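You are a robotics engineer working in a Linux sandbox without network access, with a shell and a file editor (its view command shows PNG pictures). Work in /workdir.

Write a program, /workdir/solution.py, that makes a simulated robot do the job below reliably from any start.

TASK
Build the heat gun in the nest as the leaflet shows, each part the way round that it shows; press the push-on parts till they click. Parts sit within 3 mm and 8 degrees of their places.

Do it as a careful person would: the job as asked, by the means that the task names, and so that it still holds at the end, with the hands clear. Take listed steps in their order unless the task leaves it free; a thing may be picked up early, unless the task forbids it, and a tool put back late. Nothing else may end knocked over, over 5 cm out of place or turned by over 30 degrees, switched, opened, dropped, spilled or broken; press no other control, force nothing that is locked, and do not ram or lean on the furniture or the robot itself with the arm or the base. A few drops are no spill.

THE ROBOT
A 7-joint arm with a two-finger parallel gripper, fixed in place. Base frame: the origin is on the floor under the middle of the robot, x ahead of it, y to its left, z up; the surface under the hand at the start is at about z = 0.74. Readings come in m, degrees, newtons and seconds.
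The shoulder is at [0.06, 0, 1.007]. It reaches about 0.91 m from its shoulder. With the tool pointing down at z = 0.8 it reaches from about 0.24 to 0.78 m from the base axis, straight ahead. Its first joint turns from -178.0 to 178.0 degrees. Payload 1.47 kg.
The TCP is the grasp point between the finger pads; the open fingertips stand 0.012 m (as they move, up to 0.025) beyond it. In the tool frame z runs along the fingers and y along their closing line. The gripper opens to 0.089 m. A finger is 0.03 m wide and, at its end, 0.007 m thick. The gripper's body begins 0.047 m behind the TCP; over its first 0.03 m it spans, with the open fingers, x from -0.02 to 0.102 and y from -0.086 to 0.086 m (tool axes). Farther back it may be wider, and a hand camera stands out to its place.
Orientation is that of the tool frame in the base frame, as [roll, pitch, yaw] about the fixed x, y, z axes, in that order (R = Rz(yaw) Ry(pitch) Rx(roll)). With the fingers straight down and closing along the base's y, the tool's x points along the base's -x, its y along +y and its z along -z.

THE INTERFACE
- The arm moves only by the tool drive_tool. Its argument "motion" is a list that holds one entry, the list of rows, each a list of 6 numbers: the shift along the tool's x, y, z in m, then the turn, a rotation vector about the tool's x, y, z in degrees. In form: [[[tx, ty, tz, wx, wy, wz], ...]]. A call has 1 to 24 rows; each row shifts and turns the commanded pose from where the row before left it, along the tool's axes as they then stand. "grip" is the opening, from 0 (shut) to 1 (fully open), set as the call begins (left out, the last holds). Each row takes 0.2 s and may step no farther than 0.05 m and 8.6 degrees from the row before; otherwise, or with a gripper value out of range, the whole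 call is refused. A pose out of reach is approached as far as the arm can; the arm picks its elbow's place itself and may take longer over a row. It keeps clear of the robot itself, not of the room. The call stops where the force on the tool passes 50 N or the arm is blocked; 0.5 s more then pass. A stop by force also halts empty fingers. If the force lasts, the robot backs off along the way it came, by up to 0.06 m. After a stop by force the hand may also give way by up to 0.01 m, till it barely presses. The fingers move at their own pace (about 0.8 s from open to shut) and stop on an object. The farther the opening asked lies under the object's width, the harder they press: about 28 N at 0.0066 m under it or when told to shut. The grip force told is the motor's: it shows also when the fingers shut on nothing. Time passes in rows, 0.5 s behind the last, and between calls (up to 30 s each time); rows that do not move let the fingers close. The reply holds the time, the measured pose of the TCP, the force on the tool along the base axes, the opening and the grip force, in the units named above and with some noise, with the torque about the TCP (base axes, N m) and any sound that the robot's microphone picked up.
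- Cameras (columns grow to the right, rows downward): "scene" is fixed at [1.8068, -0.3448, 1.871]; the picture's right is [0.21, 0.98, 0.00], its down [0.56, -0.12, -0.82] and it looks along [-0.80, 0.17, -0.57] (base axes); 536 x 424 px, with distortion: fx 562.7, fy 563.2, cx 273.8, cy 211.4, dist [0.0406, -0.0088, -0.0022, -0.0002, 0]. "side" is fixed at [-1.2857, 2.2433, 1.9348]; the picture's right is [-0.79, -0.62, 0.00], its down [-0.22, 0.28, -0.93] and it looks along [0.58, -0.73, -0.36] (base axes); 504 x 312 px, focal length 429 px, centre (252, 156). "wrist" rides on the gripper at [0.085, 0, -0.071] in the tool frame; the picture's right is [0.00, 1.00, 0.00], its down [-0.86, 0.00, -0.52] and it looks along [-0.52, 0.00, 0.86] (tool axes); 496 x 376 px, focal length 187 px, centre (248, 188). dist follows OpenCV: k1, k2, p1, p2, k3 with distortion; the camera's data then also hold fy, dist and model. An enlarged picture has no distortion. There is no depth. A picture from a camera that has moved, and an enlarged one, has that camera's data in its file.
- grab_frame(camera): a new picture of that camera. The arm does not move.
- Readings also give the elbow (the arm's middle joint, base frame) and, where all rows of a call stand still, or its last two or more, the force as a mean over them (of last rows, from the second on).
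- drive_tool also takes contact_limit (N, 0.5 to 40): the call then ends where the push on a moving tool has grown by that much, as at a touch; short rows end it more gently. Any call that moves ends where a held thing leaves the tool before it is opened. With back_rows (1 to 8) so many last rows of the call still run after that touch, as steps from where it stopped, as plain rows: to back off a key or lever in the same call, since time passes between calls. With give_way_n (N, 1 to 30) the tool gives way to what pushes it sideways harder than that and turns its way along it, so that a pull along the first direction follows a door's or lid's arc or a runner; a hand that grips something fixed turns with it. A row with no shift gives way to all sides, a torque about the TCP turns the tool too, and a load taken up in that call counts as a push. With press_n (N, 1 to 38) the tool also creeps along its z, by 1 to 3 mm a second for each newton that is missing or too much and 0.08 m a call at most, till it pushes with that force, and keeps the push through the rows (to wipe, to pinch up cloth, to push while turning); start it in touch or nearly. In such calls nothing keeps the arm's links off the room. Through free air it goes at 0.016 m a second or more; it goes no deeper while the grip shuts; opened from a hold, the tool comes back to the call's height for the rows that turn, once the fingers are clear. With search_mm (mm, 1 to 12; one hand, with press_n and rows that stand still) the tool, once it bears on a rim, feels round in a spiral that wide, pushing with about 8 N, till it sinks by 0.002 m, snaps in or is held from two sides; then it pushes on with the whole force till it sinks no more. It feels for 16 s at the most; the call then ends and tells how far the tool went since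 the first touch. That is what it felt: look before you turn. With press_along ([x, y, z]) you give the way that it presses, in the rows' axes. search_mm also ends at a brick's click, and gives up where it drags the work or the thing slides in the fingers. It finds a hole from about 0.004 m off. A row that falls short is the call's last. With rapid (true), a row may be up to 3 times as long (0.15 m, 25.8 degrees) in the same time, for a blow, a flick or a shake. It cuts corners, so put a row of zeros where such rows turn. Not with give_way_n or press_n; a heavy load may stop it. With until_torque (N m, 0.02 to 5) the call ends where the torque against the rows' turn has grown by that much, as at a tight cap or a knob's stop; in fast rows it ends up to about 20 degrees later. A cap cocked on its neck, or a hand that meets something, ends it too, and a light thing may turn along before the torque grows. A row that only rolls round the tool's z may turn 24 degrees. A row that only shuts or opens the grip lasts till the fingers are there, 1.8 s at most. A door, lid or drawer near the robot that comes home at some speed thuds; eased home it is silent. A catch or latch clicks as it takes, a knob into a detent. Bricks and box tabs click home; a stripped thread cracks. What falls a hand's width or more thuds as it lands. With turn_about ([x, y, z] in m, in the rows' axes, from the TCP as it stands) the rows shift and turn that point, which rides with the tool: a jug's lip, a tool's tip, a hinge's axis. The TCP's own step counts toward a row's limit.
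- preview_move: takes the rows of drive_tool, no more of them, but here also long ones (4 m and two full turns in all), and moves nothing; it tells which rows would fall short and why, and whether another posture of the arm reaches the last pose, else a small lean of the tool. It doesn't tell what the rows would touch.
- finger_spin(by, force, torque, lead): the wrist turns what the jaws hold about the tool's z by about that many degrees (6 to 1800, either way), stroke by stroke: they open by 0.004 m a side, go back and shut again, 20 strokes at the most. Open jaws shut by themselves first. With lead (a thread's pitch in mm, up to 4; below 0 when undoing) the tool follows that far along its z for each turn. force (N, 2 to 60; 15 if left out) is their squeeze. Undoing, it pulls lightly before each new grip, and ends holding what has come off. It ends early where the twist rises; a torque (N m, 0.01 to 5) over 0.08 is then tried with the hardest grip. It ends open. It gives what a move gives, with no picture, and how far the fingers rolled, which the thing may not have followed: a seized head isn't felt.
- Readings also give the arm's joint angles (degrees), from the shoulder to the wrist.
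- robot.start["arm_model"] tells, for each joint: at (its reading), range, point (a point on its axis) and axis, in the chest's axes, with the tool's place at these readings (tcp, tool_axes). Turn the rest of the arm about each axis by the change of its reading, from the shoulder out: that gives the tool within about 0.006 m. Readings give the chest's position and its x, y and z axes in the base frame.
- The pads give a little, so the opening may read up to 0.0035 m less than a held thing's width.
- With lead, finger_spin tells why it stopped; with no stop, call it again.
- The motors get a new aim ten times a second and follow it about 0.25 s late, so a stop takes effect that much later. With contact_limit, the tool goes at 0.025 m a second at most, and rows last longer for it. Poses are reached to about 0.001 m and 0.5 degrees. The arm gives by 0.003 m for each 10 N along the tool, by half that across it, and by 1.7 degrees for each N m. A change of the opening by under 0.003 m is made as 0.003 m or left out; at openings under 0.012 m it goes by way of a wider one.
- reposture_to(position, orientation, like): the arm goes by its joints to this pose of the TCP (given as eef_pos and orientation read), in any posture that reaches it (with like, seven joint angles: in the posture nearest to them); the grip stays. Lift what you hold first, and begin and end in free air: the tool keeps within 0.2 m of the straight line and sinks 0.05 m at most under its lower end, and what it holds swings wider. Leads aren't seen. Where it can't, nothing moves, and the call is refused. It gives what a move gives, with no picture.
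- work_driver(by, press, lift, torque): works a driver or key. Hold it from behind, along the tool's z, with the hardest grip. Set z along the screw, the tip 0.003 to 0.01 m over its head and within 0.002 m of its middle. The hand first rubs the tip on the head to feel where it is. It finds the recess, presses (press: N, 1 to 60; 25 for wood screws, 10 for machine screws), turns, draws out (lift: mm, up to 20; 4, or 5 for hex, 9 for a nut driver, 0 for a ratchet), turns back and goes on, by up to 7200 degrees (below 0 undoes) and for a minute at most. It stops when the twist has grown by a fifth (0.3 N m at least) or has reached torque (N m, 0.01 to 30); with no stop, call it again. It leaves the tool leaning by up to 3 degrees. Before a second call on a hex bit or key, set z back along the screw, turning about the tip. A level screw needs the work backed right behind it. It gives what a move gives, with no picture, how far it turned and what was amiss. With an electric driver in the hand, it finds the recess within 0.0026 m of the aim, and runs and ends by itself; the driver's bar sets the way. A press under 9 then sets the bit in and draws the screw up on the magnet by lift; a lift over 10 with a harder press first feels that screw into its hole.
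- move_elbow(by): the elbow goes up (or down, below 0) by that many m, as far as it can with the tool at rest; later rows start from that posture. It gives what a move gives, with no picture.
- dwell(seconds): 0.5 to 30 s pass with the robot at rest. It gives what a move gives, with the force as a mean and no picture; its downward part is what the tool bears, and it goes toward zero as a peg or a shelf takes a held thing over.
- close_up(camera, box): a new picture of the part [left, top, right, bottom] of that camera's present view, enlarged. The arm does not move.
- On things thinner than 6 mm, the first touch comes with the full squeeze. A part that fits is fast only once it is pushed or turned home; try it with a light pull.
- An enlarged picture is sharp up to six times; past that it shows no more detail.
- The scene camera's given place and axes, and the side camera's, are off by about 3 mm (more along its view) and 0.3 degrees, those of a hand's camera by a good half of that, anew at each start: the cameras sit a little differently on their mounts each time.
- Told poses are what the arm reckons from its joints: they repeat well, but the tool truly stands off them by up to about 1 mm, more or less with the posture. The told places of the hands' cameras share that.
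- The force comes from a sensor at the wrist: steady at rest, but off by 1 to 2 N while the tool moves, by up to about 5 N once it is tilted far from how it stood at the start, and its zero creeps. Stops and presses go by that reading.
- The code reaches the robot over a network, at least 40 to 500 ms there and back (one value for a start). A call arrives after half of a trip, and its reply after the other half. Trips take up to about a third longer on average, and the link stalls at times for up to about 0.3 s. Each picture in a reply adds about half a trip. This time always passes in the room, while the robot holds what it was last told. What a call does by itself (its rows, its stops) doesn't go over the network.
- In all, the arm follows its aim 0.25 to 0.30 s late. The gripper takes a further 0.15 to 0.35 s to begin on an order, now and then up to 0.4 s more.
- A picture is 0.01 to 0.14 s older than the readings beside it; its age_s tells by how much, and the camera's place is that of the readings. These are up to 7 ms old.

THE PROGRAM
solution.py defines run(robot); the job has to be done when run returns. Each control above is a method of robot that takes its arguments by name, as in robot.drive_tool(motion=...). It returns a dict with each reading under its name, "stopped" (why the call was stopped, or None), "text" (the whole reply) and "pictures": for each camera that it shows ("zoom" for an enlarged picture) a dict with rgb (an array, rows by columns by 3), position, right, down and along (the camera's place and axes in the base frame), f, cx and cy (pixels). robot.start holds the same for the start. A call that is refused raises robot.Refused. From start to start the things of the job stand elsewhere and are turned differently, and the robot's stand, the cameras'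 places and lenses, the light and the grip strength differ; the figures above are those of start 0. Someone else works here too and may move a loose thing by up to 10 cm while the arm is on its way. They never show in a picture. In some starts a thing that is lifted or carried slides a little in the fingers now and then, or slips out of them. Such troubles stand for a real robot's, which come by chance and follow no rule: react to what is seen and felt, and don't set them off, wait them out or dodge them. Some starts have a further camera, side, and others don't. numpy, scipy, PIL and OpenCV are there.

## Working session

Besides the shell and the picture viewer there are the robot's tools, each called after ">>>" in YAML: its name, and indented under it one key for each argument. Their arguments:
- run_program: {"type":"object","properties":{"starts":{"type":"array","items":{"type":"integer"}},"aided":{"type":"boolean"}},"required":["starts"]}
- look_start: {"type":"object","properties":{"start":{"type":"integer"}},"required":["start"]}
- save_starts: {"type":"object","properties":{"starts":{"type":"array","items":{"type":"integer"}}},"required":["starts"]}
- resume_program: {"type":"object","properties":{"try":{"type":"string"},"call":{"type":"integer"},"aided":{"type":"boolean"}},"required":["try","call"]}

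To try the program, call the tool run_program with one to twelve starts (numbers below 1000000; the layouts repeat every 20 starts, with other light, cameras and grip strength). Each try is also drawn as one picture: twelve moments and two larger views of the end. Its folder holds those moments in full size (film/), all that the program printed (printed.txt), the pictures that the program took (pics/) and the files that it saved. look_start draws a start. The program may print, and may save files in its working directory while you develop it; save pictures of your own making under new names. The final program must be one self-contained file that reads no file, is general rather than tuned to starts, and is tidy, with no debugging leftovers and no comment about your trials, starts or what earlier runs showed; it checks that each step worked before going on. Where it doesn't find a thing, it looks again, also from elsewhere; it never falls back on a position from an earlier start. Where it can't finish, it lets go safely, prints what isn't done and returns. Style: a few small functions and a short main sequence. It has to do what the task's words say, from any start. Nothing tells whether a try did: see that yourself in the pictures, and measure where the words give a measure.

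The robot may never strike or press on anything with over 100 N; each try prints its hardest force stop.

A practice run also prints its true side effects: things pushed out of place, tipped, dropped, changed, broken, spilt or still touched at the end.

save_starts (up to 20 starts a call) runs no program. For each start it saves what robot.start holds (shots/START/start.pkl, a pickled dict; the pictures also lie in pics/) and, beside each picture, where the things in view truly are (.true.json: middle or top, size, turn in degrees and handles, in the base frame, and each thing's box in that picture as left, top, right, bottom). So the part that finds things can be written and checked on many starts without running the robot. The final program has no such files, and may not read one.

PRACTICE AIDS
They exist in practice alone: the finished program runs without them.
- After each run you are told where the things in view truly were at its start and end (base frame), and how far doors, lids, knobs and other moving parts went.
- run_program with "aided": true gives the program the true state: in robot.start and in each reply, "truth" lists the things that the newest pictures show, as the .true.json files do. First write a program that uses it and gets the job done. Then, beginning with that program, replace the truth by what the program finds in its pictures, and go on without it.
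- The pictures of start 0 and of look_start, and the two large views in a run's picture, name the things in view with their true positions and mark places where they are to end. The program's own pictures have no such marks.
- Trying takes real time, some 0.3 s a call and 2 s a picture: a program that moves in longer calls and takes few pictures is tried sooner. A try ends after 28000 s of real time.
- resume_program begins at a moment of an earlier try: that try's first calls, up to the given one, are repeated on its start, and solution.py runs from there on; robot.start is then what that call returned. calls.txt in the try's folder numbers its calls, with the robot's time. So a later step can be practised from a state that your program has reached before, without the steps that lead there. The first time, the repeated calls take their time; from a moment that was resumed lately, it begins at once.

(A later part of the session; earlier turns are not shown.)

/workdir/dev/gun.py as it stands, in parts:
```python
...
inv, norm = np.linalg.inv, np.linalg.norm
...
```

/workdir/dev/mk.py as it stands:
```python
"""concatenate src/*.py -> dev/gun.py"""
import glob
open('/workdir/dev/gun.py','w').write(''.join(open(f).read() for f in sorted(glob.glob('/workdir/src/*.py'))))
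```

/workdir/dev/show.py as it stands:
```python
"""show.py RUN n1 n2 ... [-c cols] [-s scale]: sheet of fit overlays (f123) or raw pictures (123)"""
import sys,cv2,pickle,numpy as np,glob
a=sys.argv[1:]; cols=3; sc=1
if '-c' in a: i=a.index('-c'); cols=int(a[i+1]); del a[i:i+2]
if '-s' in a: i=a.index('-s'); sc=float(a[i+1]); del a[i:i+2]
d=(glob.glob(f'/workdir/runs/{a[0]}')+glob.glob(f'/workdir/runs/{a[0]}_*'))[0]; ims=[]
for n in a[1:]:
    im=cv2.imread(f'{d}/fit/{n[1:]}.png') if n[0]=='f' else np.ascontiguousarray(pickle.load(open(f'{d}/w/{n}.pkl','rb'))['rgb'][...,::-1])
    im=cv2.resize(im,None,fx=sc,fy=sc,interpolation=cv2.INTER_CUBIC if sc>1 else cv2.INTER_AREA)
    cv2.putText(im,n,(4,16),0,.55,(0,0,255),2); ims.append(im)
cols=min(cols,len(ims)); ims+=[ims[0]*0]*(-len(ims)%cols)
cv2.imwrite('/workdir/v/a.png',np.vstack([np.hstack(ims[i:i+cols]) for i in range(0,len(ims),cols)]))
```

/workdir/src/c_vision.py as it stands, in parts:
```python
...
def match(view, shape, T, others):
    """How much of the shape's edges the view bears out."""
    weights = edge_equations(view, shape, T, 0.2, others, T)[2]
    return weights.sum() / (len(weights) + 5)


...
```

```bash
cd /workdir && sed -n 467,527p runs/045_start80/log.txt | cut -c1-260; echo ......; sed -n 856,933p runs/045_start80/log.txt | cut -c1-260
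```

```text
 > drive_home fan wheel
  > squeeze_wheel 
   > sight lower half
    #272 t738 2r [5.2 0.5 -40.2]  -> [506.4 111.6 874.7] F[0.0 0.8 0.3] M[-0.12 0.03 -0.01] J[-85 15 4 39] g20.3/0 
    #273 t741 7r [-68.2 26.3 -5.3] {'grip': 0.887} -> [438.1 84.9 876.3] F[0.1 0.3 0.5] M[-0.04 0.00 0.00] J[-106 15 4 51] g78.7/0 
       lack(gun) [-0.14 -0.13 -0.38] [-0.10 -0.25 0.16]
    #275 t744 7r [75.0 -4.4 26.1]  -> [513.2 83.8 849.5] F[-0.2 0.3 0.6] M[-0.04 -0.05 0.01] J[-68 16 2 49] g78.7/0 
    fit lower half [274, 276] [-5.85 -0.39 0.65 -0.29 0.12 -0.08] score 0.58 [0.59 0.58]
   housing at [1.4 -2.0 0.6 -0.3 0.1 -0.5]
   #277 t749 3r [-0.1 -5.7 5.7]  -> [513.7 89.0 842.8] F[0.0 0.1 0.3] M[-0.03 -0.01 0.00] J[-66 17 2 48] g78.7/0 
      lack(gun) [0.09 -0.78 0.16] [0.13 -0.21 0.15]
   #278 t750 3r [-0.2 0.1 -0.0]  -> [513.4 88.8 843.0] F[0.1 0.3 0.5] M[-0.05 0.00 0.00] J[-66 17 2 48] g78.7/0 
      lack(gun) [-0.11 -0.48 -0.04] [0.13 -0.21 0.15]
   #279 t752 3r [-0.1 -0.0 0.0]  -> [512.7 88.5 842.7] F[0.1 0.3 0.5] M[-0.05 -0.01 0.01] J[-66 17 2 48] g78.7/0 
      lack(gun) [-0.24 0.38 0.29] [-0.27 0.17 -0.29]
   #280 t753 3r [0.1 -0.1 -0.1]  -> [513.3 89.0 842.6] F[0.1 0.5 0.7] M[-0.07 0.00 0.00] J[-66 17 2 48] g78.7/0 
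      lack(gun) [0.22 -0.25 0.38] [-0.17 0.08 0.20]
   #281 t757 14r [-0.1 0.1 27.9] {'contact_limit': 5} -> [512.8 83.8 815.4] F[0.7 0.3 0.9] M[-0.02 0.08 -0.02] J[-61 21 -0 45] g78.7/0 
      lack(gun) [-0.23 0.02 -0.01] [-0.17 0.10 0.10]
   #282 t763 1r [0.0 -0.0 0.0] {'grip': 0.0} -> [513.3 84.3 817.9] F[-0.3 0.4 4.7] M[0.34 0.01 0.02] J[-61 21 -0 45] g70.7/28 heard: snap
   #283 t764 4r [0.0 -0.0 0.0] {'press_n': 1} -> [513.4 84.3 817.9] F[-0.4 0.5 4.7] M[0.33 -0.01 0.02] J[-61 21 -0 45] g70.7/28 
   #284 t766 1r [-0.0 -0.0 0.0] {'grip': 0.887} -> [512.8 83.3 815.5] F[0.0 0.7 0.5] M[-0.04 0.00 0.00] J[-61 20 -0 44] g78.7/0 
   #285 t769 11r [0.0 -0.0 -30.0]  -> [512.7 88.4 844.6] F[0.1 -0.1 0.4] M[0.01 -0.01 0.00] J[-66 16 3 48] g78.7/0 
      lack(gun) [0.00 0.37 0.46] [0.10 -0.02 0.10]
   > true_up lower half
    > sight lower half
     #286 t770 1r [-0.2 4.6 -26.6]  -> [512.6 88.0 871.9] F[0.0 0.4 0.5] M[-0.05 0.00 0.00] J[-70 12 5 52] g78.7/0 
     #287 t775 19r [-34.0 38.0 12.5] {'grip': 0.811} -> [512.1 29.7 864.2] F[0.1 0.1 0.6] M[-0.02 0.01 0.00] J[-53 9 -93 46] g72.0/0 
        lack(gun) [-0.19 0.00 0.36] [0.18 0.13 0.09]
     #289 t777 7r [75.0 0.2 10.2]  -> [513.3 103.9 854.2] F[0.4 0.1 0.2] M[-0.03 0.06 0.02] J[-50 14 -87 46] g72.0/0 
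     fit lower half [288, 290] [0.30 0.41 0.03 -0.01 0.11 -0.11] score 0.58 [0.60 0.56]
    housing at [1.8 -1.4 0.2 -0.0 0.1 -0.6]
    housing at [1.8 -1.4 0.2 -0.0 0.1 -0.6]
    #291 t785 12r [-0.3 0.5 45.3] {'contact_limit': 6} -> [512.6 104.6 808.4] F[0.1 0.4 0.5] M[-0.06 0.00 0.02] J[-45 21 -91 40] g72.0/0 
       lack(gun) [0.09 0.81 0.60] [-0.09 0.22 -0.00]
    #292 t787 1r [0.0 -0.0 0.0] {'grip': 0.619} -> [513.6 105.1 809.1] F[-0.2 0.1 0.5] M[-0.02 0.03 0.00] J[-45 21 -91 40] g57.9/18 
    #293 t788 3r [1.6 2.0 -0.0] {'contact_limit': 8} -> [515.2 106.3 808.8] F[0.1 -0.1 0.3] M[-0.02 -0.01 0.05] J[-44 21 -92 40] g57.9/19 
       lack(gun) [0.01 0.05 0.11] [-0.01 0.11 -0.14]
    #294 t789 1r [0.0 0.0 -0.0] {'grip': 0.743} -> [515.2 106.3 808.8] F[-0.1 0.1 0.3] M[-0.03 -0.02 0.01] J[-44 21 -92 40] g66.4/0 
    housing at [0.0 0.0 0.0 -0.0 0.0 -0.0]
    housing at [0.0 0.0 0.0 -0.0 0.0 -0.0]
    > sight lower half
     #295 t791 2r [0.0 -0.1 -59.0]  -> [514.4 106.5 867.4] F[0.5 0.2 0.3] M[-0.03 0.08 0.02] J[-51 12 -85 48] g66.4/0 
     #296 t793 7r [-75.1 0.4 -0.2] {'grip': 0.811} -> [515.1 31.7 867.7] F[0.2 0.2 0.3] M[-0.03 0.03 0.00] J[-53 9 -93 47] g72.3/0 
        lack(gun) [0.41 0.04 0.11] [0.09 0.11 -0.14]
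     #298 t796 7r [74.8 -0.1 13.9]  -> [515.3 105.7 853.7] F[0.1 0.3 0.4] M[-0.04 0.03 0.01] J[-50 14 -88 46] g72.3/0 
     fit lower half [297, 299] [-0.00 -0.51 0.17 0.03 0.09 -0.15] score 0.59 [0.60 0.56]
    housing at [0.2 -0.3 0.3 0.0 0.1 -0.2]
    housing at [0.2 -0.3 0.3 0.0 0.1 -0.2]
 > check_seat fan wheel
  > sight fan wheel
   #300 t803 7r [-64.4 -0.7 -20.3] {'grip': 1} -> [515.0 41.1 874.0] F[0.5 0.5 0.4] M[-0.07 0.08 0.01] J[-53 8 -92 48] g88.8/0 
      lack(gun) [-0.40 0.08 -0.14] [0.10 -0.10 0.06]
   #302 t805 7r [75.2 0.1 0.1]  -> [513.5 116.6 873.7] F[0.4 -0.2 0.5] M[0.02 0.05 0.01] J[-51 11 -85 49] g88.8/0 
      lack(gun) [0.12 -0.13 0.16] [-0.00 -0.10 0.06]
   fit fan wheel [301, 303] [6.76 1.45 0.75 -0.27 0.11 -0.54] score 0.73 [0.74 0.78]
== checkpoint fan wheel call 303
> fit_part air grille
 #304 t811 15r [-46.9 -42.3 -166.6]  -> [447.5 99.5 1041.0] F[0.0 0.3 0.4] M[-0.04 -0.01 0.01] J[-38 -12 11 76] g88.8/0 
    lack(gun) [-0.06 -0.02 -0.57] [-0.10 0.20 -0.03]
 #305 t813 0r [0.0 0.0 0.0] {'position': [0.4475, 0.0995, 1.041], 'orientation': [-179.9, 0.2, 14.4], 'like': [np.float64(14.414829129768329), 0, 0, 120.1, 0, 76.4, 0]} -> [447.6 99.3 1041.3] F[0.4 0.3 0.3] M[-0.05 0.06 0.01] J[0 0 0 75] g88.8/0 
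......
 > check_seat lower half
  > true_up lower half
   > sight lower half
    #481 t1213 22r [61.0 99.1 12.1] {'grip': 0.811} -> [516.2 32.8 861.0] F[-0.1 0.4 0.0] M[-0.07 -0.02 0.00] J[11 -1 -85 46] g71.5/0 
       lack(gun) [1.08 0.19 0.14] [0.05 -0.11 0.06]
    #483 t1215 7r [74.6 0.2 8.0]  -> [515.9 107.9 853.6] F[0.1 0.1 0.1] M[-0.03 0.01 0.01] J[14 -3 -75 46] g71.5/0 
    fit lower half [482, 484] [0.47 -0.30 0.00 0.13 0.01 -0.03] score 0.53 [0.53 0.51]
   housing at [-0.0 0.6 0.1 0.1 0.0 0.1]
   housing at [-0.0 0.6 0.1 0.1 0.0 0.1]
== checkpoint lower half 2 call 484
> fit_part heater
 > check_seat heater
  > sight heater
   #485 t1223 12r [-207.6 3.5 -20.9] {'grip': 1} -> [494.6 -98.1 874.8] F[0.0 0.1 -0.4] M[-0.02 -0.01 0.01] J[2 -0 -87 47] g88.8/0 
      lack(gun) [-0.31 0.07 -0.94] [0.20 0.10 0.46]
   #487 t1225 7r [75.1 0.4 0.3]  -> [516.6 -25.7 874.0] F[0.1 0.3 -0.1] M[-0.07 0.00 0.01] J[6 -1 -76 47] g88.8/0 
      lack(gun) [0.14 -0.76 -0.14] [0.10 0.10 0.06]
   fit heater [486, 488] [0.34 0.32 -0.31 0.35 0.39 0.04] score 0.75 [0.78 0.73]
== checkpoint heater 2 call 488
> fit_part vane ring
 > check_seat vane ring
  > sight vane ring
   #489 t1228 6r [0.3 -9.3 0.0]  -> [507.4 -23.6 873.6] F[0.2 0.4 -0.5] M[-0.06 0.03 0.02] J[7 -1 -86 47] g88.8/0 
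      lack(gun) [-0.32 -0.30 0.26] [0.10 0.10 -0.23]
   #491 t1230 7r [75.1 -0.3 -0.2]  -> [515.4 51.1 873.7] F[0.4 0.2 -0.5] M[-0.05 0.06 0.01] J[11 -1 -76 48] g88.8/0 
      lack(gun) [0.04 0.57 0.16] [-0.30 -0.20 0.18]
   fit vane ring [490, 492] [0.33 0.99 -0.42 -0.06 -0.79 -0.11] score 0.58 [0.66 0.61]
== checkpoint vane ring 2 call 492
> fit_part motor
 > check_seat motor
  > sight motor
   #493 t1236 7r [-42.1 -0.4 -0.2]  -> [511.9 9.4 873.9] F[0.2 0.2 -0.3] M[-0.05 0.03 0.01] J[9 -1 -86 48] g88.8/0 
      lack(gun) [0.22 -0.28 -0.04] [-0.20 -0.20 -0.09]
   #495 t1238 7r [75.0 -0.2 0.2]  -> [514.3 84.4 874.2] F[-0.1 0.1 0.2] M[-0.04 -0.02 0.01] J[13 -2 -76 48] g88.8/0 
      lack(gun) [0.20 0.48 -0.34] [-0.20 0.00 0.01]
   fit motor [494, 496] [5.07 1.47 1.05 0.55 1.73 -0.59] score 0.57 [0.63 0.50]
== checkpoint motor 2 call 496
> fit_part fan wheel
 > check_seat fan wheel
  > sight fan wheel
   #497 t1243 7r [-42.5 2.6 0.1]  -> [516.8 42.1 873.5] F[0.2 0.3 -0.4] M[-0.05 0.03 0.02] J[11 -2 -85 48] g88.8/0 
      lack(gun) [0.20 -0.55 0.36] [0.10 0.40 0.02]
   #499 t1245 7r [74.9 -0.2 -0.5]  -> [514.2 117.2 873.6] F[0.1 0.2 -0.3] M[-0.05 0.01 0.01] J[15 -2 -75 48] g88.8/0 
      lack(gun) [0.49 0.25 0.26] [-0.20 0.00 0.02]
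   fit fan wheel [498, 500] [6.83 1.56 0.41 -0.31 -0.43 -0.48] score 0.53 [0.56 0.72]
 > build_in fan wheel
  > plan_seating fan wheel
   plan fan wheel NONE 87.2s
  > plan_turning fan wheel
   plan fan wheel 12.4s merit 7.8 w16 spread 2.5 short 0.0 tip [-120.2 -135.2 -16.8] z [-0.01 -0.02 -1.00] x [-0.55 -0.84 0.02] pick [1 4 -13] place [1 0 107]
   plan fan wheel 13.5s merit 7.8 w16 spread 2.5 short 0.0 tip [-210.2 -185.2 -17.1] z [-0.01 -0.02 -1.00] x [-0.35 -0.94 0.02] pick [1 4 -13] place [1 0 107]
  > lay_anew fan wheel
   > take fan wheel
    > sight fan wheel
     #501 t1281 18r [-45.3 -43.4 14.5] {'grip': 0.236} -> [443.4 109.9 861.1] F[0.3 0.2 0.1] M[-0.03 0.03 0.00] J[13 1 15 48] g21.1/0 
        lack(gun) [-0.30 0.03 0.44] [0.08 -0.12 0.11]
     #503 t1283 7r [75.4 -0.0 3.3]  -> [518.6 110.1 854.0] F[0.0 0.4 -0.4] M[-0.08 0.00 0.01] J[11 -2 15 50] g21.1/0 
     fit fan wheel [502, 504] [-0.41 -0.04 0.79 -0.01 0.02 -0.03] score 0.69 [0.72 0.75]
    #505 t1286 4r [0.5 -0.5 9.5]  -> [518.4 110.3 844.0] F[0.2 0.2 -0.4] M[-0.04 0.01 0.02] J[11 -3 15 49] g21.1/0 
       lack(gun) [-0.42 -0.01 0.06] [0.10 -0.13 0.14]
    #506 t1287 3r [0.0 -0.1 -0.0]  -> [518.1 110.0 843.8] F[0.0 0.5 -0.3] M[-0.08 0.01 0.01] J[11 -3 16 49] g21.1/0 
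       lack(gun) [-0.71 0.34 0.26] [0.07 -0.03 -0.36]
    #507 t1288 3r [0.1 -0.2 -0.1]  -> [518.1 110.1 843.7] F[0.0 0.5 -0.3] M[-0.10 -0.01 0.02] J[11 -3 16 49] g21.1/0 
       lack(gun) [-0.61 0.34 0.36] [0.07 -0.03 -0.36]
    #508 t1290 3r [0.1 -0.2 -0.1]  -> [518.4 110.4 843.9] F[0.4 0.3 0.0] M[-0.06 0.07 0.00] J[11 -2 15 49] g21.1/0 
       lack(gun) [-0.23 0.08 0.16] [-0.12 0.07 -0.06]
    #509 t1291 4r [0.7 -0.2 10.8] {'contact_limit': 6} -> [518.7 110.3 833.2] F[0.0 -0.1 -0.4] M[0.00 0.01 0.01] J[11 -3 15 47] g21.1/0 
       lack(gun) [-0.33 -0.22 0.01] [-0.12 0.07 -0.06]
    #510 t1293 1r [0.0 0.0 0.0] {'grip': 0.0} -> [518.8 110.4 833.4] F[0.0 0.0 -0.2] M[0.02 0.00 0.01] J[11 -3 15 47] g16.0/28 
   > lay_down 
    #511 t1299 24r [-2.3 -101.2 -41.8]  -> [476.6 205.7 877.2] F[0.0 -0.1 -0.9] M[0.02 0.02 0.01] J[20 -2 -24 52] g16.0/28 
    #512 t1304 24r [94.2 -91.5 26.5]  -> [391.5 310.9 853.4] F[-0.1 -0.2 -1.3] M[-0.03 0.01 0.02] J[31 -4 -74 46] g16.0/28 
    #513 t1308 16r [77.0 -4.9 17.4]  -> [330.4 359.8 837.9] F[0.3 0.2 -0.3] M[-0.07 0.05 0.01] J[43 -9 -100 42] g16.0/27 
    > measure_hold 
     fit fan wheel [514] [0.17 0.07 0.82 0.15 -0.05 0.01] score 0.69 [0.73]
    #515 t1312 12r [-1.0 -0.3 35.9] {'contact_limit': 2.5} -> [330.4 359.4 802.4] F[0.4 0.1 -0.2] M[-0.09 0.03 0.02] J[40 -15 -97 37] g16.0/28 
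       lack(gun) [0.09 0.25 -0.71] [0.15 -0.07 0.01]
    #516 t1313 1r [0.0 0.0 0.0] {'grip': 0.304} -> [330.3 359.6 801.3] F[0.1 0.3 -0.3] M[-0.05 0.03 0.02] J[40 -15 -96 37] g27.5/0 
```

```bash
cd /workdir && sed -n 271,322p runs/045_start80/log.txt | cut -c1-230; sed -n 356,466p runs/045_start80/log.txt | grep -vE "lack\(gun\)" | cut -c1-230; python dev/show.py 045_start80 274 276 301 303 -c 2 -s 1.3
```

```text
 > build_in motor
  > plan_seating motor
   plan motor 8.4s merit 2.2 w27.6 spread 6.0 short 4.8 tip [81.3 -0.1 0.8] z [0.87 0.00 -0.50] x [0.50 0.00 0.87] pick [-1 30 2] place [-59 12 -101]
  > take motor
   > sight motor
    #172 t476 20r [-127.5 365.3 47.9] {'grip': 0.446} -> [275.1 -233.9 866.1] F[-0.2 0.3 0.4] M[-0.05 -0.05 0.01] J[-26 1 -3 77] g39.7/0 
       lack(gun) [0.08 -0.49 -0.74] [-0.05 -0.20 0.09]
    #174 t478 8r [80.5 0.2 -10.4]  -> [328.8 -287.4 834.2] F[0.0 0.0 0.5] M[-0.01 -0.04 0.01] J[-27 8 -8 77] g39.7/0 
    fit motor [173, 175] [-0.42 -0.43 0.80 -0.37 0.45 -0.39] score 0.67 [0.65 0.69]
   #176 t480 4r [3.9 0.3 8.4]  -> [327.7 -286.6 825.2] F[0.1 0.4 0.5] M[-0.06 -0.01 0.04] J[-27 8 -9 77] g39.7/0 
      lack(gun) [0.23 -0.46 0.03] [-0.16 0.02 -0.03]
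   #177 t482 3r [-0.1 0.1 0.0]  -> [327.9 -286.7 825.4] F[0.0 0.1 0.4] M[-0.02 -0.01 0.00] J[-27 8 -9 76] g39.7/0 
      lack(gun) [0.09 -0.67 -0.15] [-0.11 -0.08 0.06]
   #178 t483 3r [-0.1 0.2 0.1]  -> [327.7 -286.7 825.3] F[-0.1 -0.1 0.3] M[0.02 -0.03 -0.02] J[-27 8 -9 76] g39.7/0 
      lack(gun) [0.09 -0.47 -0.05] [-0.11 -0.08 0.06]
   #179 t484 3r [-0.1 0.1 0.1]  -> [327.4 -286.9 825.1] F[0.2 0.3 0.8] M[-0.07 -0.02 0.03] J[-27 8 -9 76] g39.7/0 
      lack(gun) [-0.11 -0.17 0.15] [-0.11 -0.08 0.06]
   #180 t489 19r [27.8 0.1 47.3] {'contact_limit': 6} -> [327.6 -287.2 770.3] F[0.1 0.4 0.5] M[-0.06 -0.01 0.03] J[-25 11 -10 70] g39.7/0 
      lack(gun) [-0.41 -0.37 0.04] [-0.11 -0.08 0.06]
   #181 t491 1r [0.0 -0.0 0.0] {'grip': 0.0} -> [327.3 -287.3 770.2] F[0.0 0.2 0.4] M[-0.02 -0.01 0.01] J[-26 11 -10 70] g27.5/28 
  > line_up motor
   > sight lower half
    #182 t497 24r [-37.8 -138.1 -66.4]  -> [433.8 -191.4 806.9] F[0.0 0.4 -0.3] M[-0.06 -0.08 0.01] J[-25 -3 37 73] g27.5/28 
    #183 t502 24r [-117.2 -73.9 -139.5]  -> [511.6 -24.1 863.5] F[-0.3 0.4 -0.8] M[-0.06 -0.10 0.02] J[-24 -19 90 83] g27.5/28 
    #184 t508 24r [-140.1 -4.8 -130.9]  -> [515.4 163.8 843.1] F[0.3 0.2 0.2] M[0.07 -0.06 -0.05] J[-24 -29 137 87] g27.5/28 
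    #185 t510 4r [28.7 0.2 -16.8]  -> [515.0 164.0 875.7] F[-0.3 0.3 -0.2] M[0.01 -0.11 0.01] J[-25 -30 135 90] g27.5/28 
       lack(gun) [-0.26 0.02 0.15] [0.04 0.03 0.14]
    > measure_hold 
     fit motor [187] [0.28 0.05 -0.22 0.00 0.63 -0.02] score 0.66 [0.68]
    #188 t515 16r [-2.1 -0.2 87.9]  -> [515.2 88.6 829.5] F[0.0 0.3 -0.4] M[-0.01 -0.08 -0.02] J[-27 -34 138 77] g27.5/28 
    fit lower half [186, 189] [1.40 0.08 0.17 -0.01 -0.03 0.06] score 0.54 [0.54 0.54]
   housing at [0.5 -0.2 0.1 -0.0 -0.0 0.1]
   > measure_hold 
    fit motor [190] [0.11 0.01 0.04 0.00 0.49 -0.00] score 0.69 [0.71]
  > insert motor
   #191 t520 2r [-4.5 -0.1 3.9]  -> [514.8 88.3 823.8] F[-0.2 0.4 -0.2] M[0.02 -0.10 0.00] J[-27 -34 138 77] g27.5/28 
      lack(gun) [0.16 0.51 -0.37] [0.04 -0.33 0.09]
   #192 t521 3r [-0.0 -0.2 0.1]  -> [515.0 88.2 823.9] F[-0.1 0.0 -0.9] M[-0.05 -0.09 -0.01] J[-27 -34 139 76] g27.5/28 
      lack(gun) [0.13 0.23 -0.36] [-0.14 -0.03 -0.22]
   #193 t524 8r [-10.3 -0.1 6.2] {'contact_limit': 5} -> [515.4 88.0 811.6] F[-0.2 0.2 -0.2] M[0.02 -0.10 0.01] J[-26 -34 139 75] g27.5/28 
      lack(gun) [-0.09 -0.19 0.06] [-0.14 -0.03 -0.22]
  #194 t525 1r [-0.0 0.0 -0.0] {'grip': 0.359} -> [515.3 87.9 811.7] F[-0.1 0.2 0.6] M[0.02 -0.10 0.00] J[-26 -34 139 75] g31.2/0 
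 > check_seat motor
  > sight motor
   #195 t526 2r [52.7 -0.0 -31.8]  -> [514.7 87.7 873.0] F[-0.4 0.4 0.4] M[0.01 -0.10 0.02] J[-28 -35 136 81] g31.2/0 
   #196 t531 14r [-50.5 -1.5 -32.3] {'grip': 1} -> [517.7 152.4 874.0] F[0.0 0.0 0.3] M[0.00 0.00 0.00] J[-22 5 107 49] g88.3/0 
      lack(gun) [-0.47 -0.86 -0.14] [0.00 -0.20 -0.24]
   #198 t533 7r [74.9 0.1 0.2]  -> [515.0 77.8 874.1] F[0.3 -0.1 0.4] M[0.02 0.04 0.00] J[-26 4 98 48] g88.3/0 
      lack(gun) [0.00 0.32 -0.24] [0.30 0.00 -0.24]
   fit motor [197, 199] [-2.00 -0.08 -0.10 -0.01 -1.50 0.26] score 0.64 [0.58 0.69]
== checkpoint motor call 199
> fit_part fan wheel
 > build_in fan wheel
  > plan_seating fan wheel
   plan fan wheel 29.3s merit 9.2 w16 spread 6.0 short 0.0 tip [38.8 -0.1 15.1] z [0.00 -0.00 -1.00] x [-0.00 1.00 -0.00] pick [-0 -0 -84] place [0 0 -14]
  > take fan wheel
   > sight fan wheel
    #216 t636 3r [-71.5 0.3 -82.6]  -> [397.7 -177.4 878.4] F[0.3 0.4 0.4] M[-0.06 -0.02 0.04] J[-56 17 -23 97] g55.7/0 
    #217 t642 21r [-56.0 -39.3 12.1] {'grip': 0.315} -> [407.9 -100.7 870.3] F[0.3 0.3 0.6] M[-0.06 0.04 0.01] J[-108 45 61 60] g27.5/0 
    #219 t645 9r [74.9 0.2 48.3]  -> [379.9 -169.7 821.2] F[0.2 0.2 0.5] M[-0.05 0.03 0.01] J[-97 43 52 47] g27.5/0 
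    fit fan wheel [218, 220] [-6.93 0.69 -1.36 0.12 -0.07 0.56] score 0.70 [0.76 0.72]
   #221 t647 5r [-6.6 1.9 11.1]  -> [380.9 -163.1 811.1] F[0.1 0.3 0.3] M[-0.05 0.02 0.01] J[-95 45 52 45] g27.5/0 
   #222 t649 4r [0.0 0.1 9.4] {'contact_limit': 6} -> [380.4 -163.0 801.2] F[0.1 0.1 0.5] M[-0.01 0.01 0.01] J[-92 46 51 42] g27.5/0 
   #223 t650 1r [-0.0 -0.0 0.0] {'grip': 0.0} -> [380.6 -163.0 801.4] F[0.0 0.2 0.4] M[-0.02 -0.01 0.02] J[-92 46 51 42] g16.0/28 
  > line_up fan wheel
   > sight motor
    #224 t656 24r [-128.7 -73.3 -90.2]  -> [439.5 -25.8 891.6] F[0.0 0.3 0.6] M[-0.04 0.00 0.01] J[-111 36 22 58] g16.0/28 
    #225 t662 23r [-69.3 -131.3 -19.1]  -> [439.9 124.1 911.4] F[0.2 0.3 0.6] M[-0.05 0.02 0.00] J[-111 31 -7 60] g16.0/28 
    > measure_hold 
     fit fan wheel [227] [0.25 -0.03 1.18 0.17 0.17 0.35] score 0.67 [0.71]
    #228 t666 11r [75.0 0.3 31.0]  -> [515.6 123.7 880.3] F[0.3 -0.1 0.6] M[0.03 0.04 0.01] J[-75 28 -6 55] g16.0/28 
    fit motor [226, 229] [-2.07 -0.19 -0.35 -0.35 0.64 -0.13] score 0.52 [0.52 0.59]
   > measure_hold 
    fit fan wheel [230] [0.10 -0.05 0.39 0.20 -0.07 0.09] score 0.68 [0.72]
  > thread_wheel fan wheel
   #231 t672 15r [0.0 -2.6 44.8]  -> [515.5 126.3 834.4] F[-0.1 0.1 0.5] M[-0.02 -0.02 0.02] J[-66 34 -10 50] g16.0/28 
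   > follow_motor 
    fit motor [232] [-0.02 -0.29 -0.01 -0.00 0.00 -0.29] score 0.62 [0.68]
    housing at [0.5 -0.1 0.1 -0.0 -0.0 -0.2]
   > measure_hold 
    fit fan wheel [233] [0.12 -0.03 0.29 0.06 0.13 0.11] score 0.69 [0.73]
   #234 t674 1r [-0.3 1.9 -0.9]  -> [515.1 125.1 835.6] F[0.0 0.1 0.4] M[-0.03 -0.01 0.01] J[-67 34 -9 50] g16.0/28 
   #235 t677 8r [-0.1 6.2 -0.1] {'contact_limit': 3} -> [515.2 119.5 835.3] F[0.2 0.7 0.4] M[-0.08 0.04 0.01] J[-67 34 -10 50] g16.0/28 
   > follow_motor 
    fit motor [236] [1.56 0.29 -0.02 -0.00 -0.00 -0.30] score 0.64 [0.69]
    housing at [2.0 0.5 0.1 -0.0 -0.0 -0.5]
   #237 t682 20r [-0.3 5.4 -1.0] {'contact_limit': 3} -> [514.6 113.8 836.0] F[0.4 0.5 0.3] M[-0.02 0.04 0.01] J[-68 35 -11 50] g16.0/28 
   > follow_motor 
    fit motor [238] [6.70 -0.76 0.00 -0.00 0.01 -1.36] score 0.59 [0.64]
    housing at [8.8 1.4 0.1 -0.0 -0.0 -1.8]
   #239 t684 3r [0.8 -4.7 0.6]  -> [516.2 118.4 836.2] F[0.3 0.3 0.6] M[-0.04 0.04 0.01] J[-68 35 -9 50] g16.0/28 
   > line_up fan wheel
    > sight motor
     #240 t688 15r [-75.9 0.7 -76.0]  -> [440.7 120.1 912.7] F[0.0 0.0 0.6] M[-0.01 -0.01 0.01] J[-112 30 -5 60] g16.0/28 
     > measure_hold 
      fit fan wheel [242] [-0.01 -0.01 -0.01 0.07 -0.31 -0.03] score 0.69 [0.73]
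     #243 t693 12r [75.0 0.3 31.7]  -> [514.9 117.0 880.6] F[0.1 0.1 0.7] M[-0.02 0.00 0.00] J[-74 27 -4 54] g16.0/28 
     fit motor [241, 244] [-0.01 0.31 -0.55 -0.73 -0.29 0.02] score 0.52 [0.55 0.58]
    > measure_hold 
     fit fan wheel [245] [-0.03 -0.01 -0.16 0.03 -0.22 0.00] score 0.68 [0.70]
   #246 t700 16r [1.2 -1.3 45.9]  -> [516.4 118.9 833.9] F[0.2 0.1 0.5] M[-0.01 0.02 0.00] J[-65 33 -8 50] g16.0/28 
   > follow_motor 
    fit motor [247] [0.22 -0.17 0.00 -0.00 -0.00 -0.57] score 0.62 [0.67]
    housing at [9.0 1.9 0.1 -0.0 -0.0 -2.4]
   > measure_hold 
    fit fan wheel [248] [-0.01 -0.01 -0.14 0.00 -0.11 0.04] score 0.68 [0.72]
   #249 t702 1r [-0.5 2.4 0.2]  -> [515.6 116.8 833.9] F[-0.2 0.4 0.4] M[-0.07 -0.04 0.02] J[-66 33 -7 49] g16.0/28 
   #250 t704 8r [0.2 6.2 -0.1] {'contact_limit': 3} -> [516.2 111.9 834.2] F[0.1 0.0 0.5] M[0.00 -0.02 0.00] J[-66 32 -7 49] g16.0/28 stopped in row 8: the force on the tool changed by as much as was asked; the commanded pose now 
   > follow_motor 
    fit motor [251] [-0.49 -0.19 0.00 -0.00 0.01 0.33] score 0.65 [0.68]
    housing at [8.5 1.3 0.1 -0.0 -0.0 -2.0]
   #252 t707 8r [-0.8 6.0 0.1] {'contact_limit': 3} -> [515.1 110.7 834.3] F[0.6 0.0 1.0] M[-0.03 0.00 0.02] J[-66 32 -8 49] g16.0/28 stopped in row 6: the force on the tool changed by as much as was asked; the commanded pose now 
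   > follow_motor 
    fit motor [253] [-0.97 -0.59 0.03 -0.00 -0.01 0.79] score 0.60 [0.66]
    housing at [7.5 -0.2 0.1 -0.0 -0.0 -1.3]
   #254 t709 6r [-0.9 4.2 0.2] {'contact_limit': 3} -> [514.8 109.7 834.1] F[1.1 -0.6 1.2] M[0.00 -0.03 0.02] J[-66 32 -8 48] g16.0/27 stopped in row 4: the force on the tool changed by as much as was asked; the commanded pose now
   > follow_motor 
    fit motor [255] [-0.49 -0.09 0.02 -0.00 -0.01 0.16] score 0.61 [0.66]
    housing at [7.0 -0.5 0.1 -0.0 -0.0 -1.1]
   #256 t712 6r [-1.0 -10.6 -0.1]  -> [512.3 120.9 833.3] F[0.1 0.0 0.6] M[-0.01 0.00 0.00] J[-65 32 -8 49] g16.0/28 
   > line_up fan wheel
    > sight motor
     #257 t716 15r [-73.7 1.5 -78.1]  -> [439.4 120.9 912.9] F[-0.2 0.3 0.4] M[-0.05 -0.02 0.01] J[-114 25 -2 58] g16.0/28 
     > measure_hold 
      fit fan wheel [259] [-0.04 -0.02 -0.30 0.07 -0.23 0.01] score 0.69 [0.73]
     #260 t720 12r [75.3 0.2 32.4]  -> [515.1 119.0 878.9] F[0.1 0.5 0.7] M[-0.06 0.02 0.01] J[-70 22 -1 52] g16.0/28 
     fit motor [258, 261] [-3.80 -1.21 -0.44 7.61 -0.47 0.68] score 0.55 [0.55 0.61]
    > measure_hold 
     fit fan wheel [262] [0.02 -0.02 0.05 0.06 -0.05 -0.04] score 0.68 [0.71]
   #263 t727 16r [-10.0 -5.5 45.3]  -> [507.0 124.4 833.7] F[0.0 0.2 0.5] M[-0.03 -0.01 0.01] J[-67 25 -1 35] g16.0/28 
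   > follow_motor 
    fit motor [264] [0.29 -0.28 0.01 -0.00 0.00 -0.10] score 0.59 [0.63]
    housing at [7.3 -0.6 0.2 -0.0 -0.0 -1.2]
   > measure_hold 
    fit fan wheel [265] [0.07 -0.00 0.19 -0.02 0.07 0.04] score 0.67 [0.70]
   #266 t730 1r [0.4 2.3 -0.9]  -> [507.4 121.9 834.5] F[0.1 0.3 0.1] M[-0.05 0.01 0.00] J[-67 25 -1 35] g16.0/28 
   #267 t732 8r [0.0 5.9 0.1] {'contact_limit': 3} -> [507.6 116.8 834.4] F[0.4 0.3 0.3] M[-0.05 0.06 0.01] J[-67 25 -2 34] g16.0/27 
   > follow_motor 
    fit motor [268] [-0.13 -0.23 0.00 -0.00 0.02 0.57] score 0.63 [0.67]
    housing at [7.2 -1.5 0.2 -0.0 -0.0 -0.6]
   #269 t735 8r [-0.6 5.5 -0.0] {'contact_limit': 3} -> [506.6 111.3 834.4] F[0.4 0.1 0.5] M[-0.01 -0.01 0.02] J[-68 24 -3 34] g16.0/28 
   > follow_motor 
    fit motor [270] [-0.03 -0.07 0.01 -0.00 0.00 0.19] score 0.61 [0.66]
    housing at [7.1 -1.8 0.2 -0.0 -0.0 -0.4]
  #271 t737 1r [0.0 0.0 0.0] {'grip': 0.23} -> [506.6 111.4 834.4] F[0.1 0.1 0.7] M[-0.02 0.03 0.01] J[-68 24 -3 34] g20.3/0 
```

View /workdir/v/a.png

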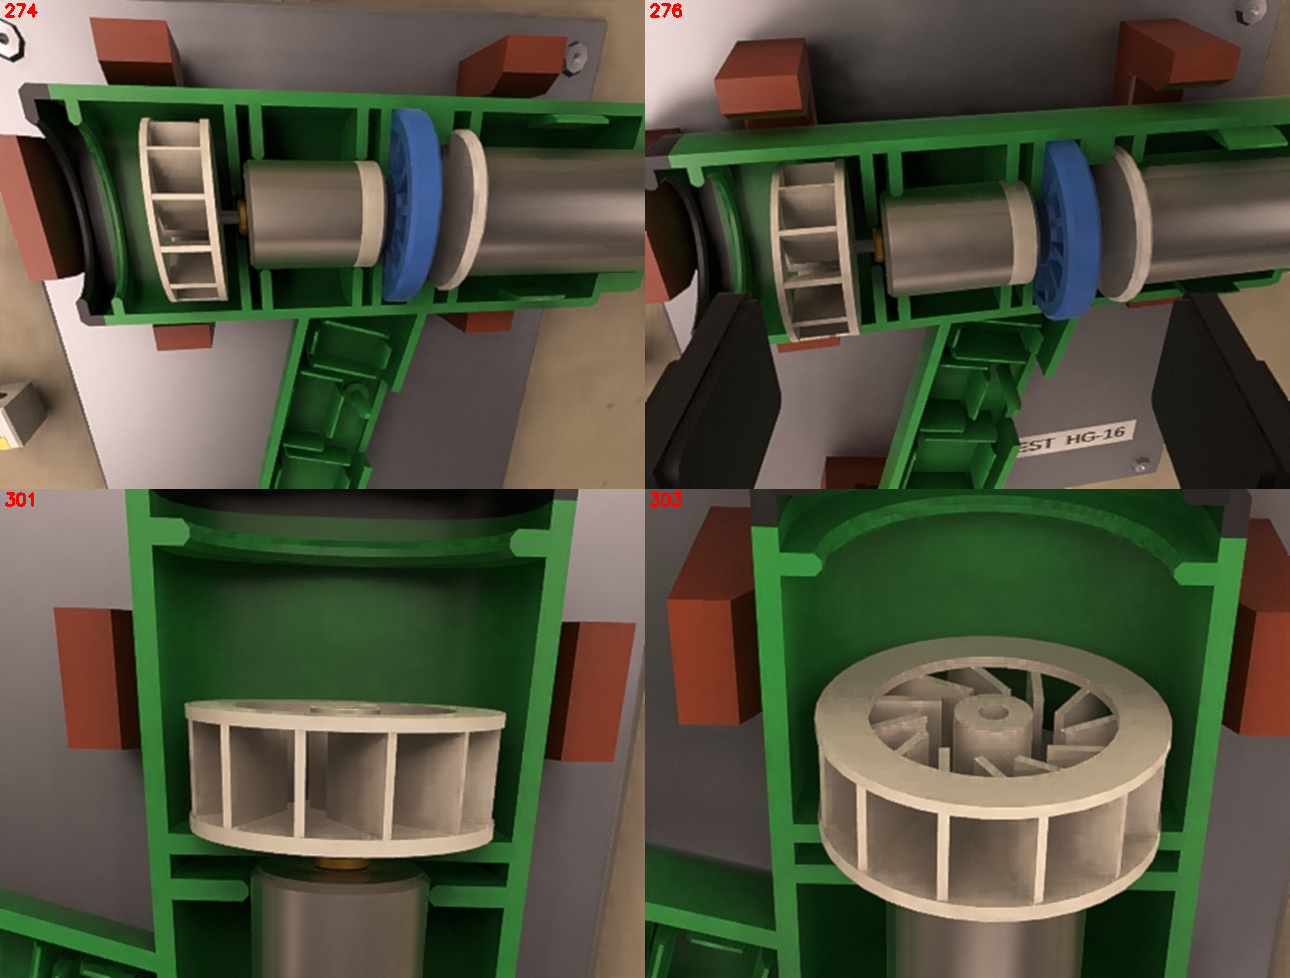

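```bash
cd /workdir && cat > dev/t36.py <<'E'
import glob,re,sys
import numpy as np
rows=[]
for f in sorted(glob.glob('runs/0[34]*_start*/log.txt')):
    L=open(f).read().split('\n')
    for i,l in enumerate(L):
        m=re.match(r' > check_seat (.*)',l)
        if not m: continue
        name=m.group(1).strip()
        if 'half' in name: continue
        j=i+1; fit=None
        while j<len(L) and not re.match(r'(==|> | > | !!)',L[j]):
            if ' fit '+name in L[j]: fit=L[j].strip()
            j+=1
        nxt=L[j] if j<len(L) else ''
        ok=nxt.startswith('== checkpoint')
        if fit:
            v=np.array(re.findall(r'\[([^\]]*)\]',fit)[1].split(),float)
            rows.append((name,ok,v))
        if not ok: print(f.split('/')[1],name,'|',fit,'|',nxt[:60])
print(len(rows))
for n in dict.fromkeys(r[0] for r in rows):
    v=np.array([r[2] for r in rows if r[0]==n and r[1]])
    print(n.ljust(12),len(v),'mean',v.mean(0).round(1),'sd',v.std(0).round(1),'max off',np.sort(np.linalg.norm(v[:,:3],axis=1))[-4:].round(1))
E
python dev/t36.py; cat dev/dbg.py | head -150
```

```text
033_start4 grip pad | fit grip pad [844, 846] [-0.98 6.10 2.42 9.04 -1.07 1.91] score 0.32 [0.28 0.41] |  > build_in grip pad
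033_start6 heater | fit heater [138, 140] [2.63 0.50 -3.84 0.10 6.72 0.13] score 0.63 [0.59 0.66] |  > build_in heater
041_start50 heater | fit heater [145, 147] [1.44 -0.14 -3.77 -2.57 1.08 0.04] score 0.66 [0.62 0.69] |  > build_in heater
045_start63 vane ring | fit vane ring [176, 178] [3.40 0.05 0.21 0.46 -0.22 0.18] score 0.69 [0.73 0.73] |  > build_in vane ring
045_start67 cutout | fit cutout [490, 492] [-1.92 0.18 2.54 -0.54 1.14 -0.02] score 0.60 [0.55 0.71] |  > build_in cutout
045_start80 fan wheel | fit fan wheel [498, 500] [6.83 1.56 0.41 -0.31 -0.43 -0.48] score 0.53 [0.56 0.72] |  > build_in fan wheel
1293
heater       98 mean [ 0.2 -0.  -0.5 -0.2  0.2 -0. ] sd [0.5 0.4 0.6 0.8 0.7 0.1] max off [2.  2.  2.4 2.6]
vane ring    95 mean [ 0.6  0.  -0.4  0.  -0.2 -0.1] sd [0.7 0.8 0.4 0.2 0.5 0.3] max off [2.2 2.2 2.5 2.7]
motor        95 mean [-0.1  0.  -0.3  0.  -0.   0.1] sd [1.1 0.6 0.8 0.5 1.1 0.5] max off [2.5 2.9 4.5 5.4]
fan wheel    86 mean [ 1.8 -0.4  0.1  0.1 -0.4  0.4] sd [0.9 0.8 0.9 0.4 0.8 0.5] max off [4.  5.4 5.8 7. ]
air grille   86 mean [-0.1  0.1 -0.4  0.  -0.3  0.1] sd [0.4 0.8 0.4 0.2 0.3 0.2] max off [1.9 2.1 2.4 2.8]
trigger      86 mean [ 0.5  0.  -0.7  1.1  3.1  0.7] sd [0.3 0.3 0.4 0.2 1.  1.4] max off [1.8 1.9 2.  2.1]
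switch       87 mean [-0.3  0.1  0.5  0.  -0.3  0.1] sd [0.4 0.4 0.5 0.2 0.3 0.2] max off [1.7 1.9 1.9 2.1]
board        85 mean [-0.   0.1  0.8  0.1  0.1  0.2] sd [0.4 0.5 0.5 0.4 0.3 0.3] max off [2.  2.1 2.2 2.4]
cutout       85 mean [ 0.   0.2  0.5 -0.2  0.1  0. ] sd [0.4 0.4 0.5 0.6 0.2 0.2] max off [1.5 1.6 1.6 1.9]
inlet        84 mean [ 0.  -0.   0.5  0.   0.   0. ] sd [0.4 0.5 0.5 0.3 0.2 0.2] max off [1.5 1.5 1.5 1.5]
capacitor    86 mean [ 0.1  0.1  0.5 -0.1  0.   0. ] sd [0.4 0.4 0.5 0.4 0.2 0.2] max off [1.4 1.5 1.6 1.6]
heat shield  79 mean [ 0.8 -0.  -0.3 -0.3 -0.   0.1] sd [1.  0.6 0.5 0.5 0.7 0.3] max off [2.5 2.9 3.  4.4]
nozzle       79 mean [ 1.  -0.  -0.2  0.1 -0.3 -0.1] sd [0.8 0.6 0.5 0.5 0.6 0.2] max off [2.6 3.  3.1 3.4]
knob         79 mean [ 0.1 -0.4  0.1  0.3  0.4  0. ] sd [0.6 0.8 0.6 0.4 0.4 0.2] max off [2.5 3.  3.2 5. ]
grip pad     77 mean [ 0.1 -0.3 -1.9  0.1 -1.2 -0. ] sd [0.6 0.6 0.8 1.1 0.8 0.3] max off [4.2 4.2 4.7 4.7]
"""dev wrapper: tracing, checkpoints"""
import sys,os,pickle,time,importlib,functools,traceback
sys.path.insert(0,'/workdir/dev')
import mk, gun
from gun import *
np.set_printoptions(precision=2,suppress=True,linewidth=200)
S=dict(n=0,pic=0,arm=None,bench=None,depth=0)
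def P(*a):
    with open('log.txt','a') as f: f.write(' '*S['depth']+' '.join(str(x) for x in a)+'\n')
def f1(v,n=1): return '['+' '.join(f'{x:.{n}f}' for x in v)+']'
class Rob:
    def __init__(s,r): s.r=r; s.start=r.start; s.Refused=r.Refused
    def __getattr__(s,name):
        f=getattr(s.r,name)
        def g(**k):
            try: r=f(**k)
            except s.r.Refused as e: P('REFUSED',name,e); raise
            S['n']+=1
            if name!='close_up':
                rows=np.array(k['motion'][0]) if 'motion' in k else np.zeros((0,6))
                opt={a:(round(b,3) if isinstance(b,float) else b) for a,b in k.items() if a not in ('motion','press_along')}
                if 'eef_pos' not in r: P(name,r['text']); return r
                extra=[l for l in r['text'].split('\n') if l.split(':')[0] not in ('time','eef_pos','orientation','contact_force','torque','finger_gap','grasp_force','joint angles','elbow','chest position','chest axes','mean force',"joints allow a turn about the tool's z of",'') and not l.startswith('truth')]
                P(f"#{S['n']} t{r['time']:.0f} {len(rows)}r {f1(rows[:,:3].sum(0)*1000)} {opt or ''} -> {f1(np.array(r['eef_pos'])*1000)} F{f1(r['contact_force'])} M{f1(r['torque'],2)} J{f1(r['joint angles'][2::2]+r['joint angles'][5:6],0)} g{r['finger_gap']*1000:.1f}/{r['grasp_force']:.0f}",' | '.join(extra)[:400])
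            return r
        return g
def wrap_fn(obj,name,show):
    f=getattr(obj,name)
    @functools.wraps(f)
    def g(*a,**k):
        t=time.process_time(); r=f(*a,**k); show(r,time.process_time()-t,*a,**k); return r
    setattr(obj,name,g)
def trace(obj,name,label):
    f=getattr(obj,name)
    def g(*a,**k):
        P('>',name,label(*a,**k)); S['depth']+=1
        try: return f(*a,**k)
        except gun.Trouble as e: P('!!',name,e); raise
        finally: S['depth']-=1
    setattr(obj,name,g)
def nameof(shape):
    return next((n for n,t in S['bench'].things.items() if t.shape is shape),'?')
def draw(v,items,others=()):
    im=np.ascontiguousarray(v.rgb[...,::-1])
    for s,T in items:
        p,n=v.seen(s,T,others)
        if len(p)<3: continue
        o,w=v.edge_offsets(v.project(p),n,max(.8,.15*v.f/norm(v.eye-p.mean(0))))
        for u,ww in zip(v.project(p),w): cv2.circle(im,tuple((u*16).astype(int)),12,(255,255,0) if ww>.4 else (255,0,255),-1,cv2.LINE_AA,4)
    return im
def on_view(v,t,arm,*a):
    S['pic']+=1; v.n=S['n']; os.makedirs('w',exist_ok=True); b=S['bench']
    pickle.dump(dict(rgb=v.rgb,f=v.f,centre=v.centre,camera=v.camera,tool=v.fingers[1],gap=arm.gap,wood=v.wood,mount=arm.mount,held=arm.held,load=arm.load and arm.load.name,poses={n:t.pose for n,t in b.things.items()}),open(f'w/{v.n}.pkl','wb'))
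def on_fit(r,t,shape,T,views,slack=None,reach=2,others=(),axes=np.eye(4)):
    if sys._getframe(2).f_code.co_name in ('search','<listcomp>','locate','fit_tumbled'): return
    c=apply(T,shape.centre); F=pose(*c,*unpose(axes)[3:]); d=unpose(inv(F)@r[0]@inv(T)@F)
    P('fit',nameof(shape),[v.n for v in views][:4],f1(d,2),f'score {r[1]:.2f}',f1([gun.match(v,shape,r[0],others) for v in views[:4]],2))
    os.makedirs('fit',exist_ok=True)
    if len(views)<=3:
        for v in views: cv2.imwrite(f'fit/{v.n}.png',draw(v,[(shape,r[0])],others))
def on_plan(m,t,part,goals,here,there,sh,*a):
    if m is gun.NO_MOVE: P('plan',part.name,'NONE',f'{t:.1f}s'); return
    U=inv(S['bench'].nest.pose)@m.goal@m.grasp
    P('plan',part.name,f'{t:.1f}s merit {m.merit:.1f} w{m.width} spread {m.spread} short {m.short:.1f} tip',f1(apply(U,[0,0,finger_tip(m.width)])),'z',f1(U[:3,2],2),'x',f1(U[:3,0],2),'pick',f1(posture(m.source@m.grasp,sh),0),'place',f1(posture(m.goal@m.grasp,sh),0))
def on_search(r,t,thing,view,*a):
    if r[1]>.3: P('search',thing.name,view.n,f'{r[1]:.2f}',f1(apply(r[0],thing.shape.centre)))
wrap_fn(gun.Arm,'view',on_view); wrap_fn(gun,'fit',on_fit); wrap_fn(gun,'locate',lambda r,t,sh,T,vs,sl,lo,ot,ax:on_fit(r,t,sh,T,vs,sl,2,ot,ax)); wrap_fn(gun,'plan_move',on_plan); wrap_fn(gun,'search',on_search)
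wrap_fn(gun,'calibrate',lambda r,t,sh,T,vs,fv:P('calibrated nest',f1(unpose(r[0]),2),'mount',f1(unpose(r[1]),2),f1([gun.match(v,sh,r[0],()) for v in vs],2),f1([gun.match(v,*v.fingers,()) for v in fv],2)))
def on_tumbled(r,t,part,views,guesses,others):
    T,s=r; P('tumbled',part.name,[v.n for v in views],len(guesses),f'{t:.0f}s score {s:.2f}',T is not None and (f1(apply(T,part.shape.middle)),f'tilt {angle(T[:3,2],Z):.0f}',f1(T[2,:3],2)))
    os.makedirs('fit',exist_ok=True)
    if T is not None:
        for v in views: cv2.imwrite(f'fit/{v.n}.png',draw(v,[(part.shape,T)],others))
wrap_fn(gun,'fit_tumbled',on_tumbled)
trace(gun.Bench,'examine',lambda b,p,spot,r,h: f'{p.name} {f1(spot,0)} r{r:.0f}')
def on_line(r,t,arm,poses,**k):
    g=poses[-1]
    if S['bench'].nest.pose is not None and len(poses)>1 and norm(poses[-2][:3,3]-g[:3,3])<4: P('   lack(gun)',f1((apply(g,25*Z)-apply(arm.tool,25*Z))@(S['bench'].nest.pose[:3,:3]),2),f1(unpose(inv(arm.tool)@g)[3:],2))
wrap_fn(gun.Arm,'follow',on_line)
for n,f in list(vars(gun).items()):
    if n not in ('way_in','entry','lack','offsets','let_go') and callable(f) and hasattr(f,'__code__') and f.__code__.co_varnames[:1]==('bench',) and f.__code__.co_argcount:
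        trace(gun,n,lambda b,*a,**k: getattr(a[0],'name','') if a else '')
_sh=gun.Bench.shift
def shift(b,th,T):
    if th.name=='lower half' and th.seated and sys._getframe(1).f_code.co_name!='_sh': P('housing at',f1(unpose(inv(b.nest.pose)@T)))
    _sh(b,th,T)
gun.Bench.shift=shift
ARM=('mount','wood','held','shoulder','camera','lens')
def checkpoint(name):
    b=S['bench']; a=b.arm
    st=dict(n=S['n'],arm={k:getattr(a,k) for k in ARM},load=a.load and a.load.name,table=b.table,top=b.top,things={n:(t.pose,t.seated,t.clicked) for n,t in b.things.items()})
    pickle.dump(st,open(f'cp_{name.replace(" ","_")}.pkl','wb')); P(f'== checkpoint {name} call {S["n"]}')
def begin(robot,cp=None):
    sys.tracebacklimit=-2
    r=Rob(robot)
    if cp:
        st=pickle.load(open('/workdir/runs/'+cp,'rb')); r.start=dict(robot.start); r.start['pictures']={'wrist':st['arm']['lens']}
        if 'eef_pos' not in r.start or 'chest position' not in r.start: r.start.update(robot.dwell(seconds=0.5)); r.start['pictures']={'wrist':st['arm']['lens']}; st['n']+=1
    a=gun.Arm(r); b=gun.Bench(a); S['bench']=b
    if cp:
        for k,v in st['arm'].items(): setattr(a,k,v)
        S['n']=st['n']; b.table,b.top=st['table'],st['top']; a.load=st['load'] and b.things[st['load']]
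        for n,(T,s,*c) in st['things'].items(): b.things[n].pose,b.things[n].seated,b.things[n].clicked=T,s,bool(c and c[0])
        if a.held is None or not a.load: a.held=pose()
        if cp<'018':
            b.nest.pose=b.nest.pose@pose(z=1)
            for p in b.parts:
                if p.seated: p.pose=b.nest.pose@p.seat
    return b
def whole(robot):
    sys.tracebacklimit=None; del sys.tracebacklimit
    r=Rob(robot); B=gun.Bench
    def mk_bench(a): S['bench']=B(a); return S['bench']
    gun.Bench=mk_bench
    fp=gun.fit_part
    def fit_part(b,p):
        if p is b.parts[0] and not p.seated: checkpoint('survey')
        again=p.done; fp(b,p); checkpoint(p.name+' 2'*again)
    gun.fit_part=fit_part
    t=time.time()
    try: gun.run(r)
    except Exception: P('CRASH',traceback.format_exc()); print('CRASH, see log')
    finally: P(f'== end real {time.time()-t:.0f}s cpu {time.process_time():.0f}s')
TN={'lower half':'lower housing half','heater':'heater cartridge','motor':'fan motor','switch':'trigger switch','board':'speed board','cutout':'ceramic cutout','inlet':'mains inlet','capacitor':'block capacitor','upper half':'upper housing half','nozzle':'spot nozzle','knob':'heat knob'}
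def droptest(robot,names=None,lo=.15,hi=.8,clear=False):
    """practice only: opens the hand during each part's first carry, to exercise the recovery"""
    rng=np.random.default_rng(int(abs(robot.start['eef_pos'][0]*1e4))+int(time.time())%1000); dropped=set()
    fo=gun.Arm.follow
    def follow(a,poses,**k):
        if a.load and a.load.name not in dropped and len(poses)>12 and not k and (names is None or a.load.name in names):
            dropped.add(a.load.name); part=a.load
            G=[apply(inv(S['bench'].nest.pose)@T@a.held,part.shape.centre) for T in poses]
            ok=[i for i in range(2,len(poses)-3) if not(-70<G[min(i+3,len(G)-1)][0]<280 and -240<G[min(i+3,len(G)-1)][1]<100)] if clear else range(int(lo*len(poses)),int(hi*len(poses)))
            n=int(rng.choice(list(ok) or [2])); S['watch']=TN.get(part.name,part.name)
            m=max(1,n-20); fo(a,poses[:m]); fo(a,poses[m:n]) if n>m else 0
            a.load=None; a.drive(poses[n:n+2],grip=min(1,(a.gap+14)/88.8)); a.grip(0); a.load=part
            P('TESTDROP',part.name,f'row {n}/{len(poses)}','gun frame',f1(apply(inv(S['bench'].nest.pose)@a.tool@a.held,part.shape.centre),0)); raise gun.Lost(part)
        return fo(a,poses,**k)
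    gun.Arm.follow=follow
    cu=robot.close_up
    class R2:
        start=robot.start; Refused=robot.Refused
        def __getattr__(s,n): return getattr(robot,n)
        def close_up(s,**k):
            r=cu(**k)
            for t in r.get('truth') or []:
                if t.get('name')==S.get('watch') and str(t.get('centre'))!=S.get('last'):
                    S['last']=str(t.get('centre')); P('TRUTH',t['name'],t.get('centre'),'yaw',t.get('yaw'),'tilt',t.get('tilt'),t.get('foot_top_z'))
            return r
    fp=gun.fit_part; seen=set()
```

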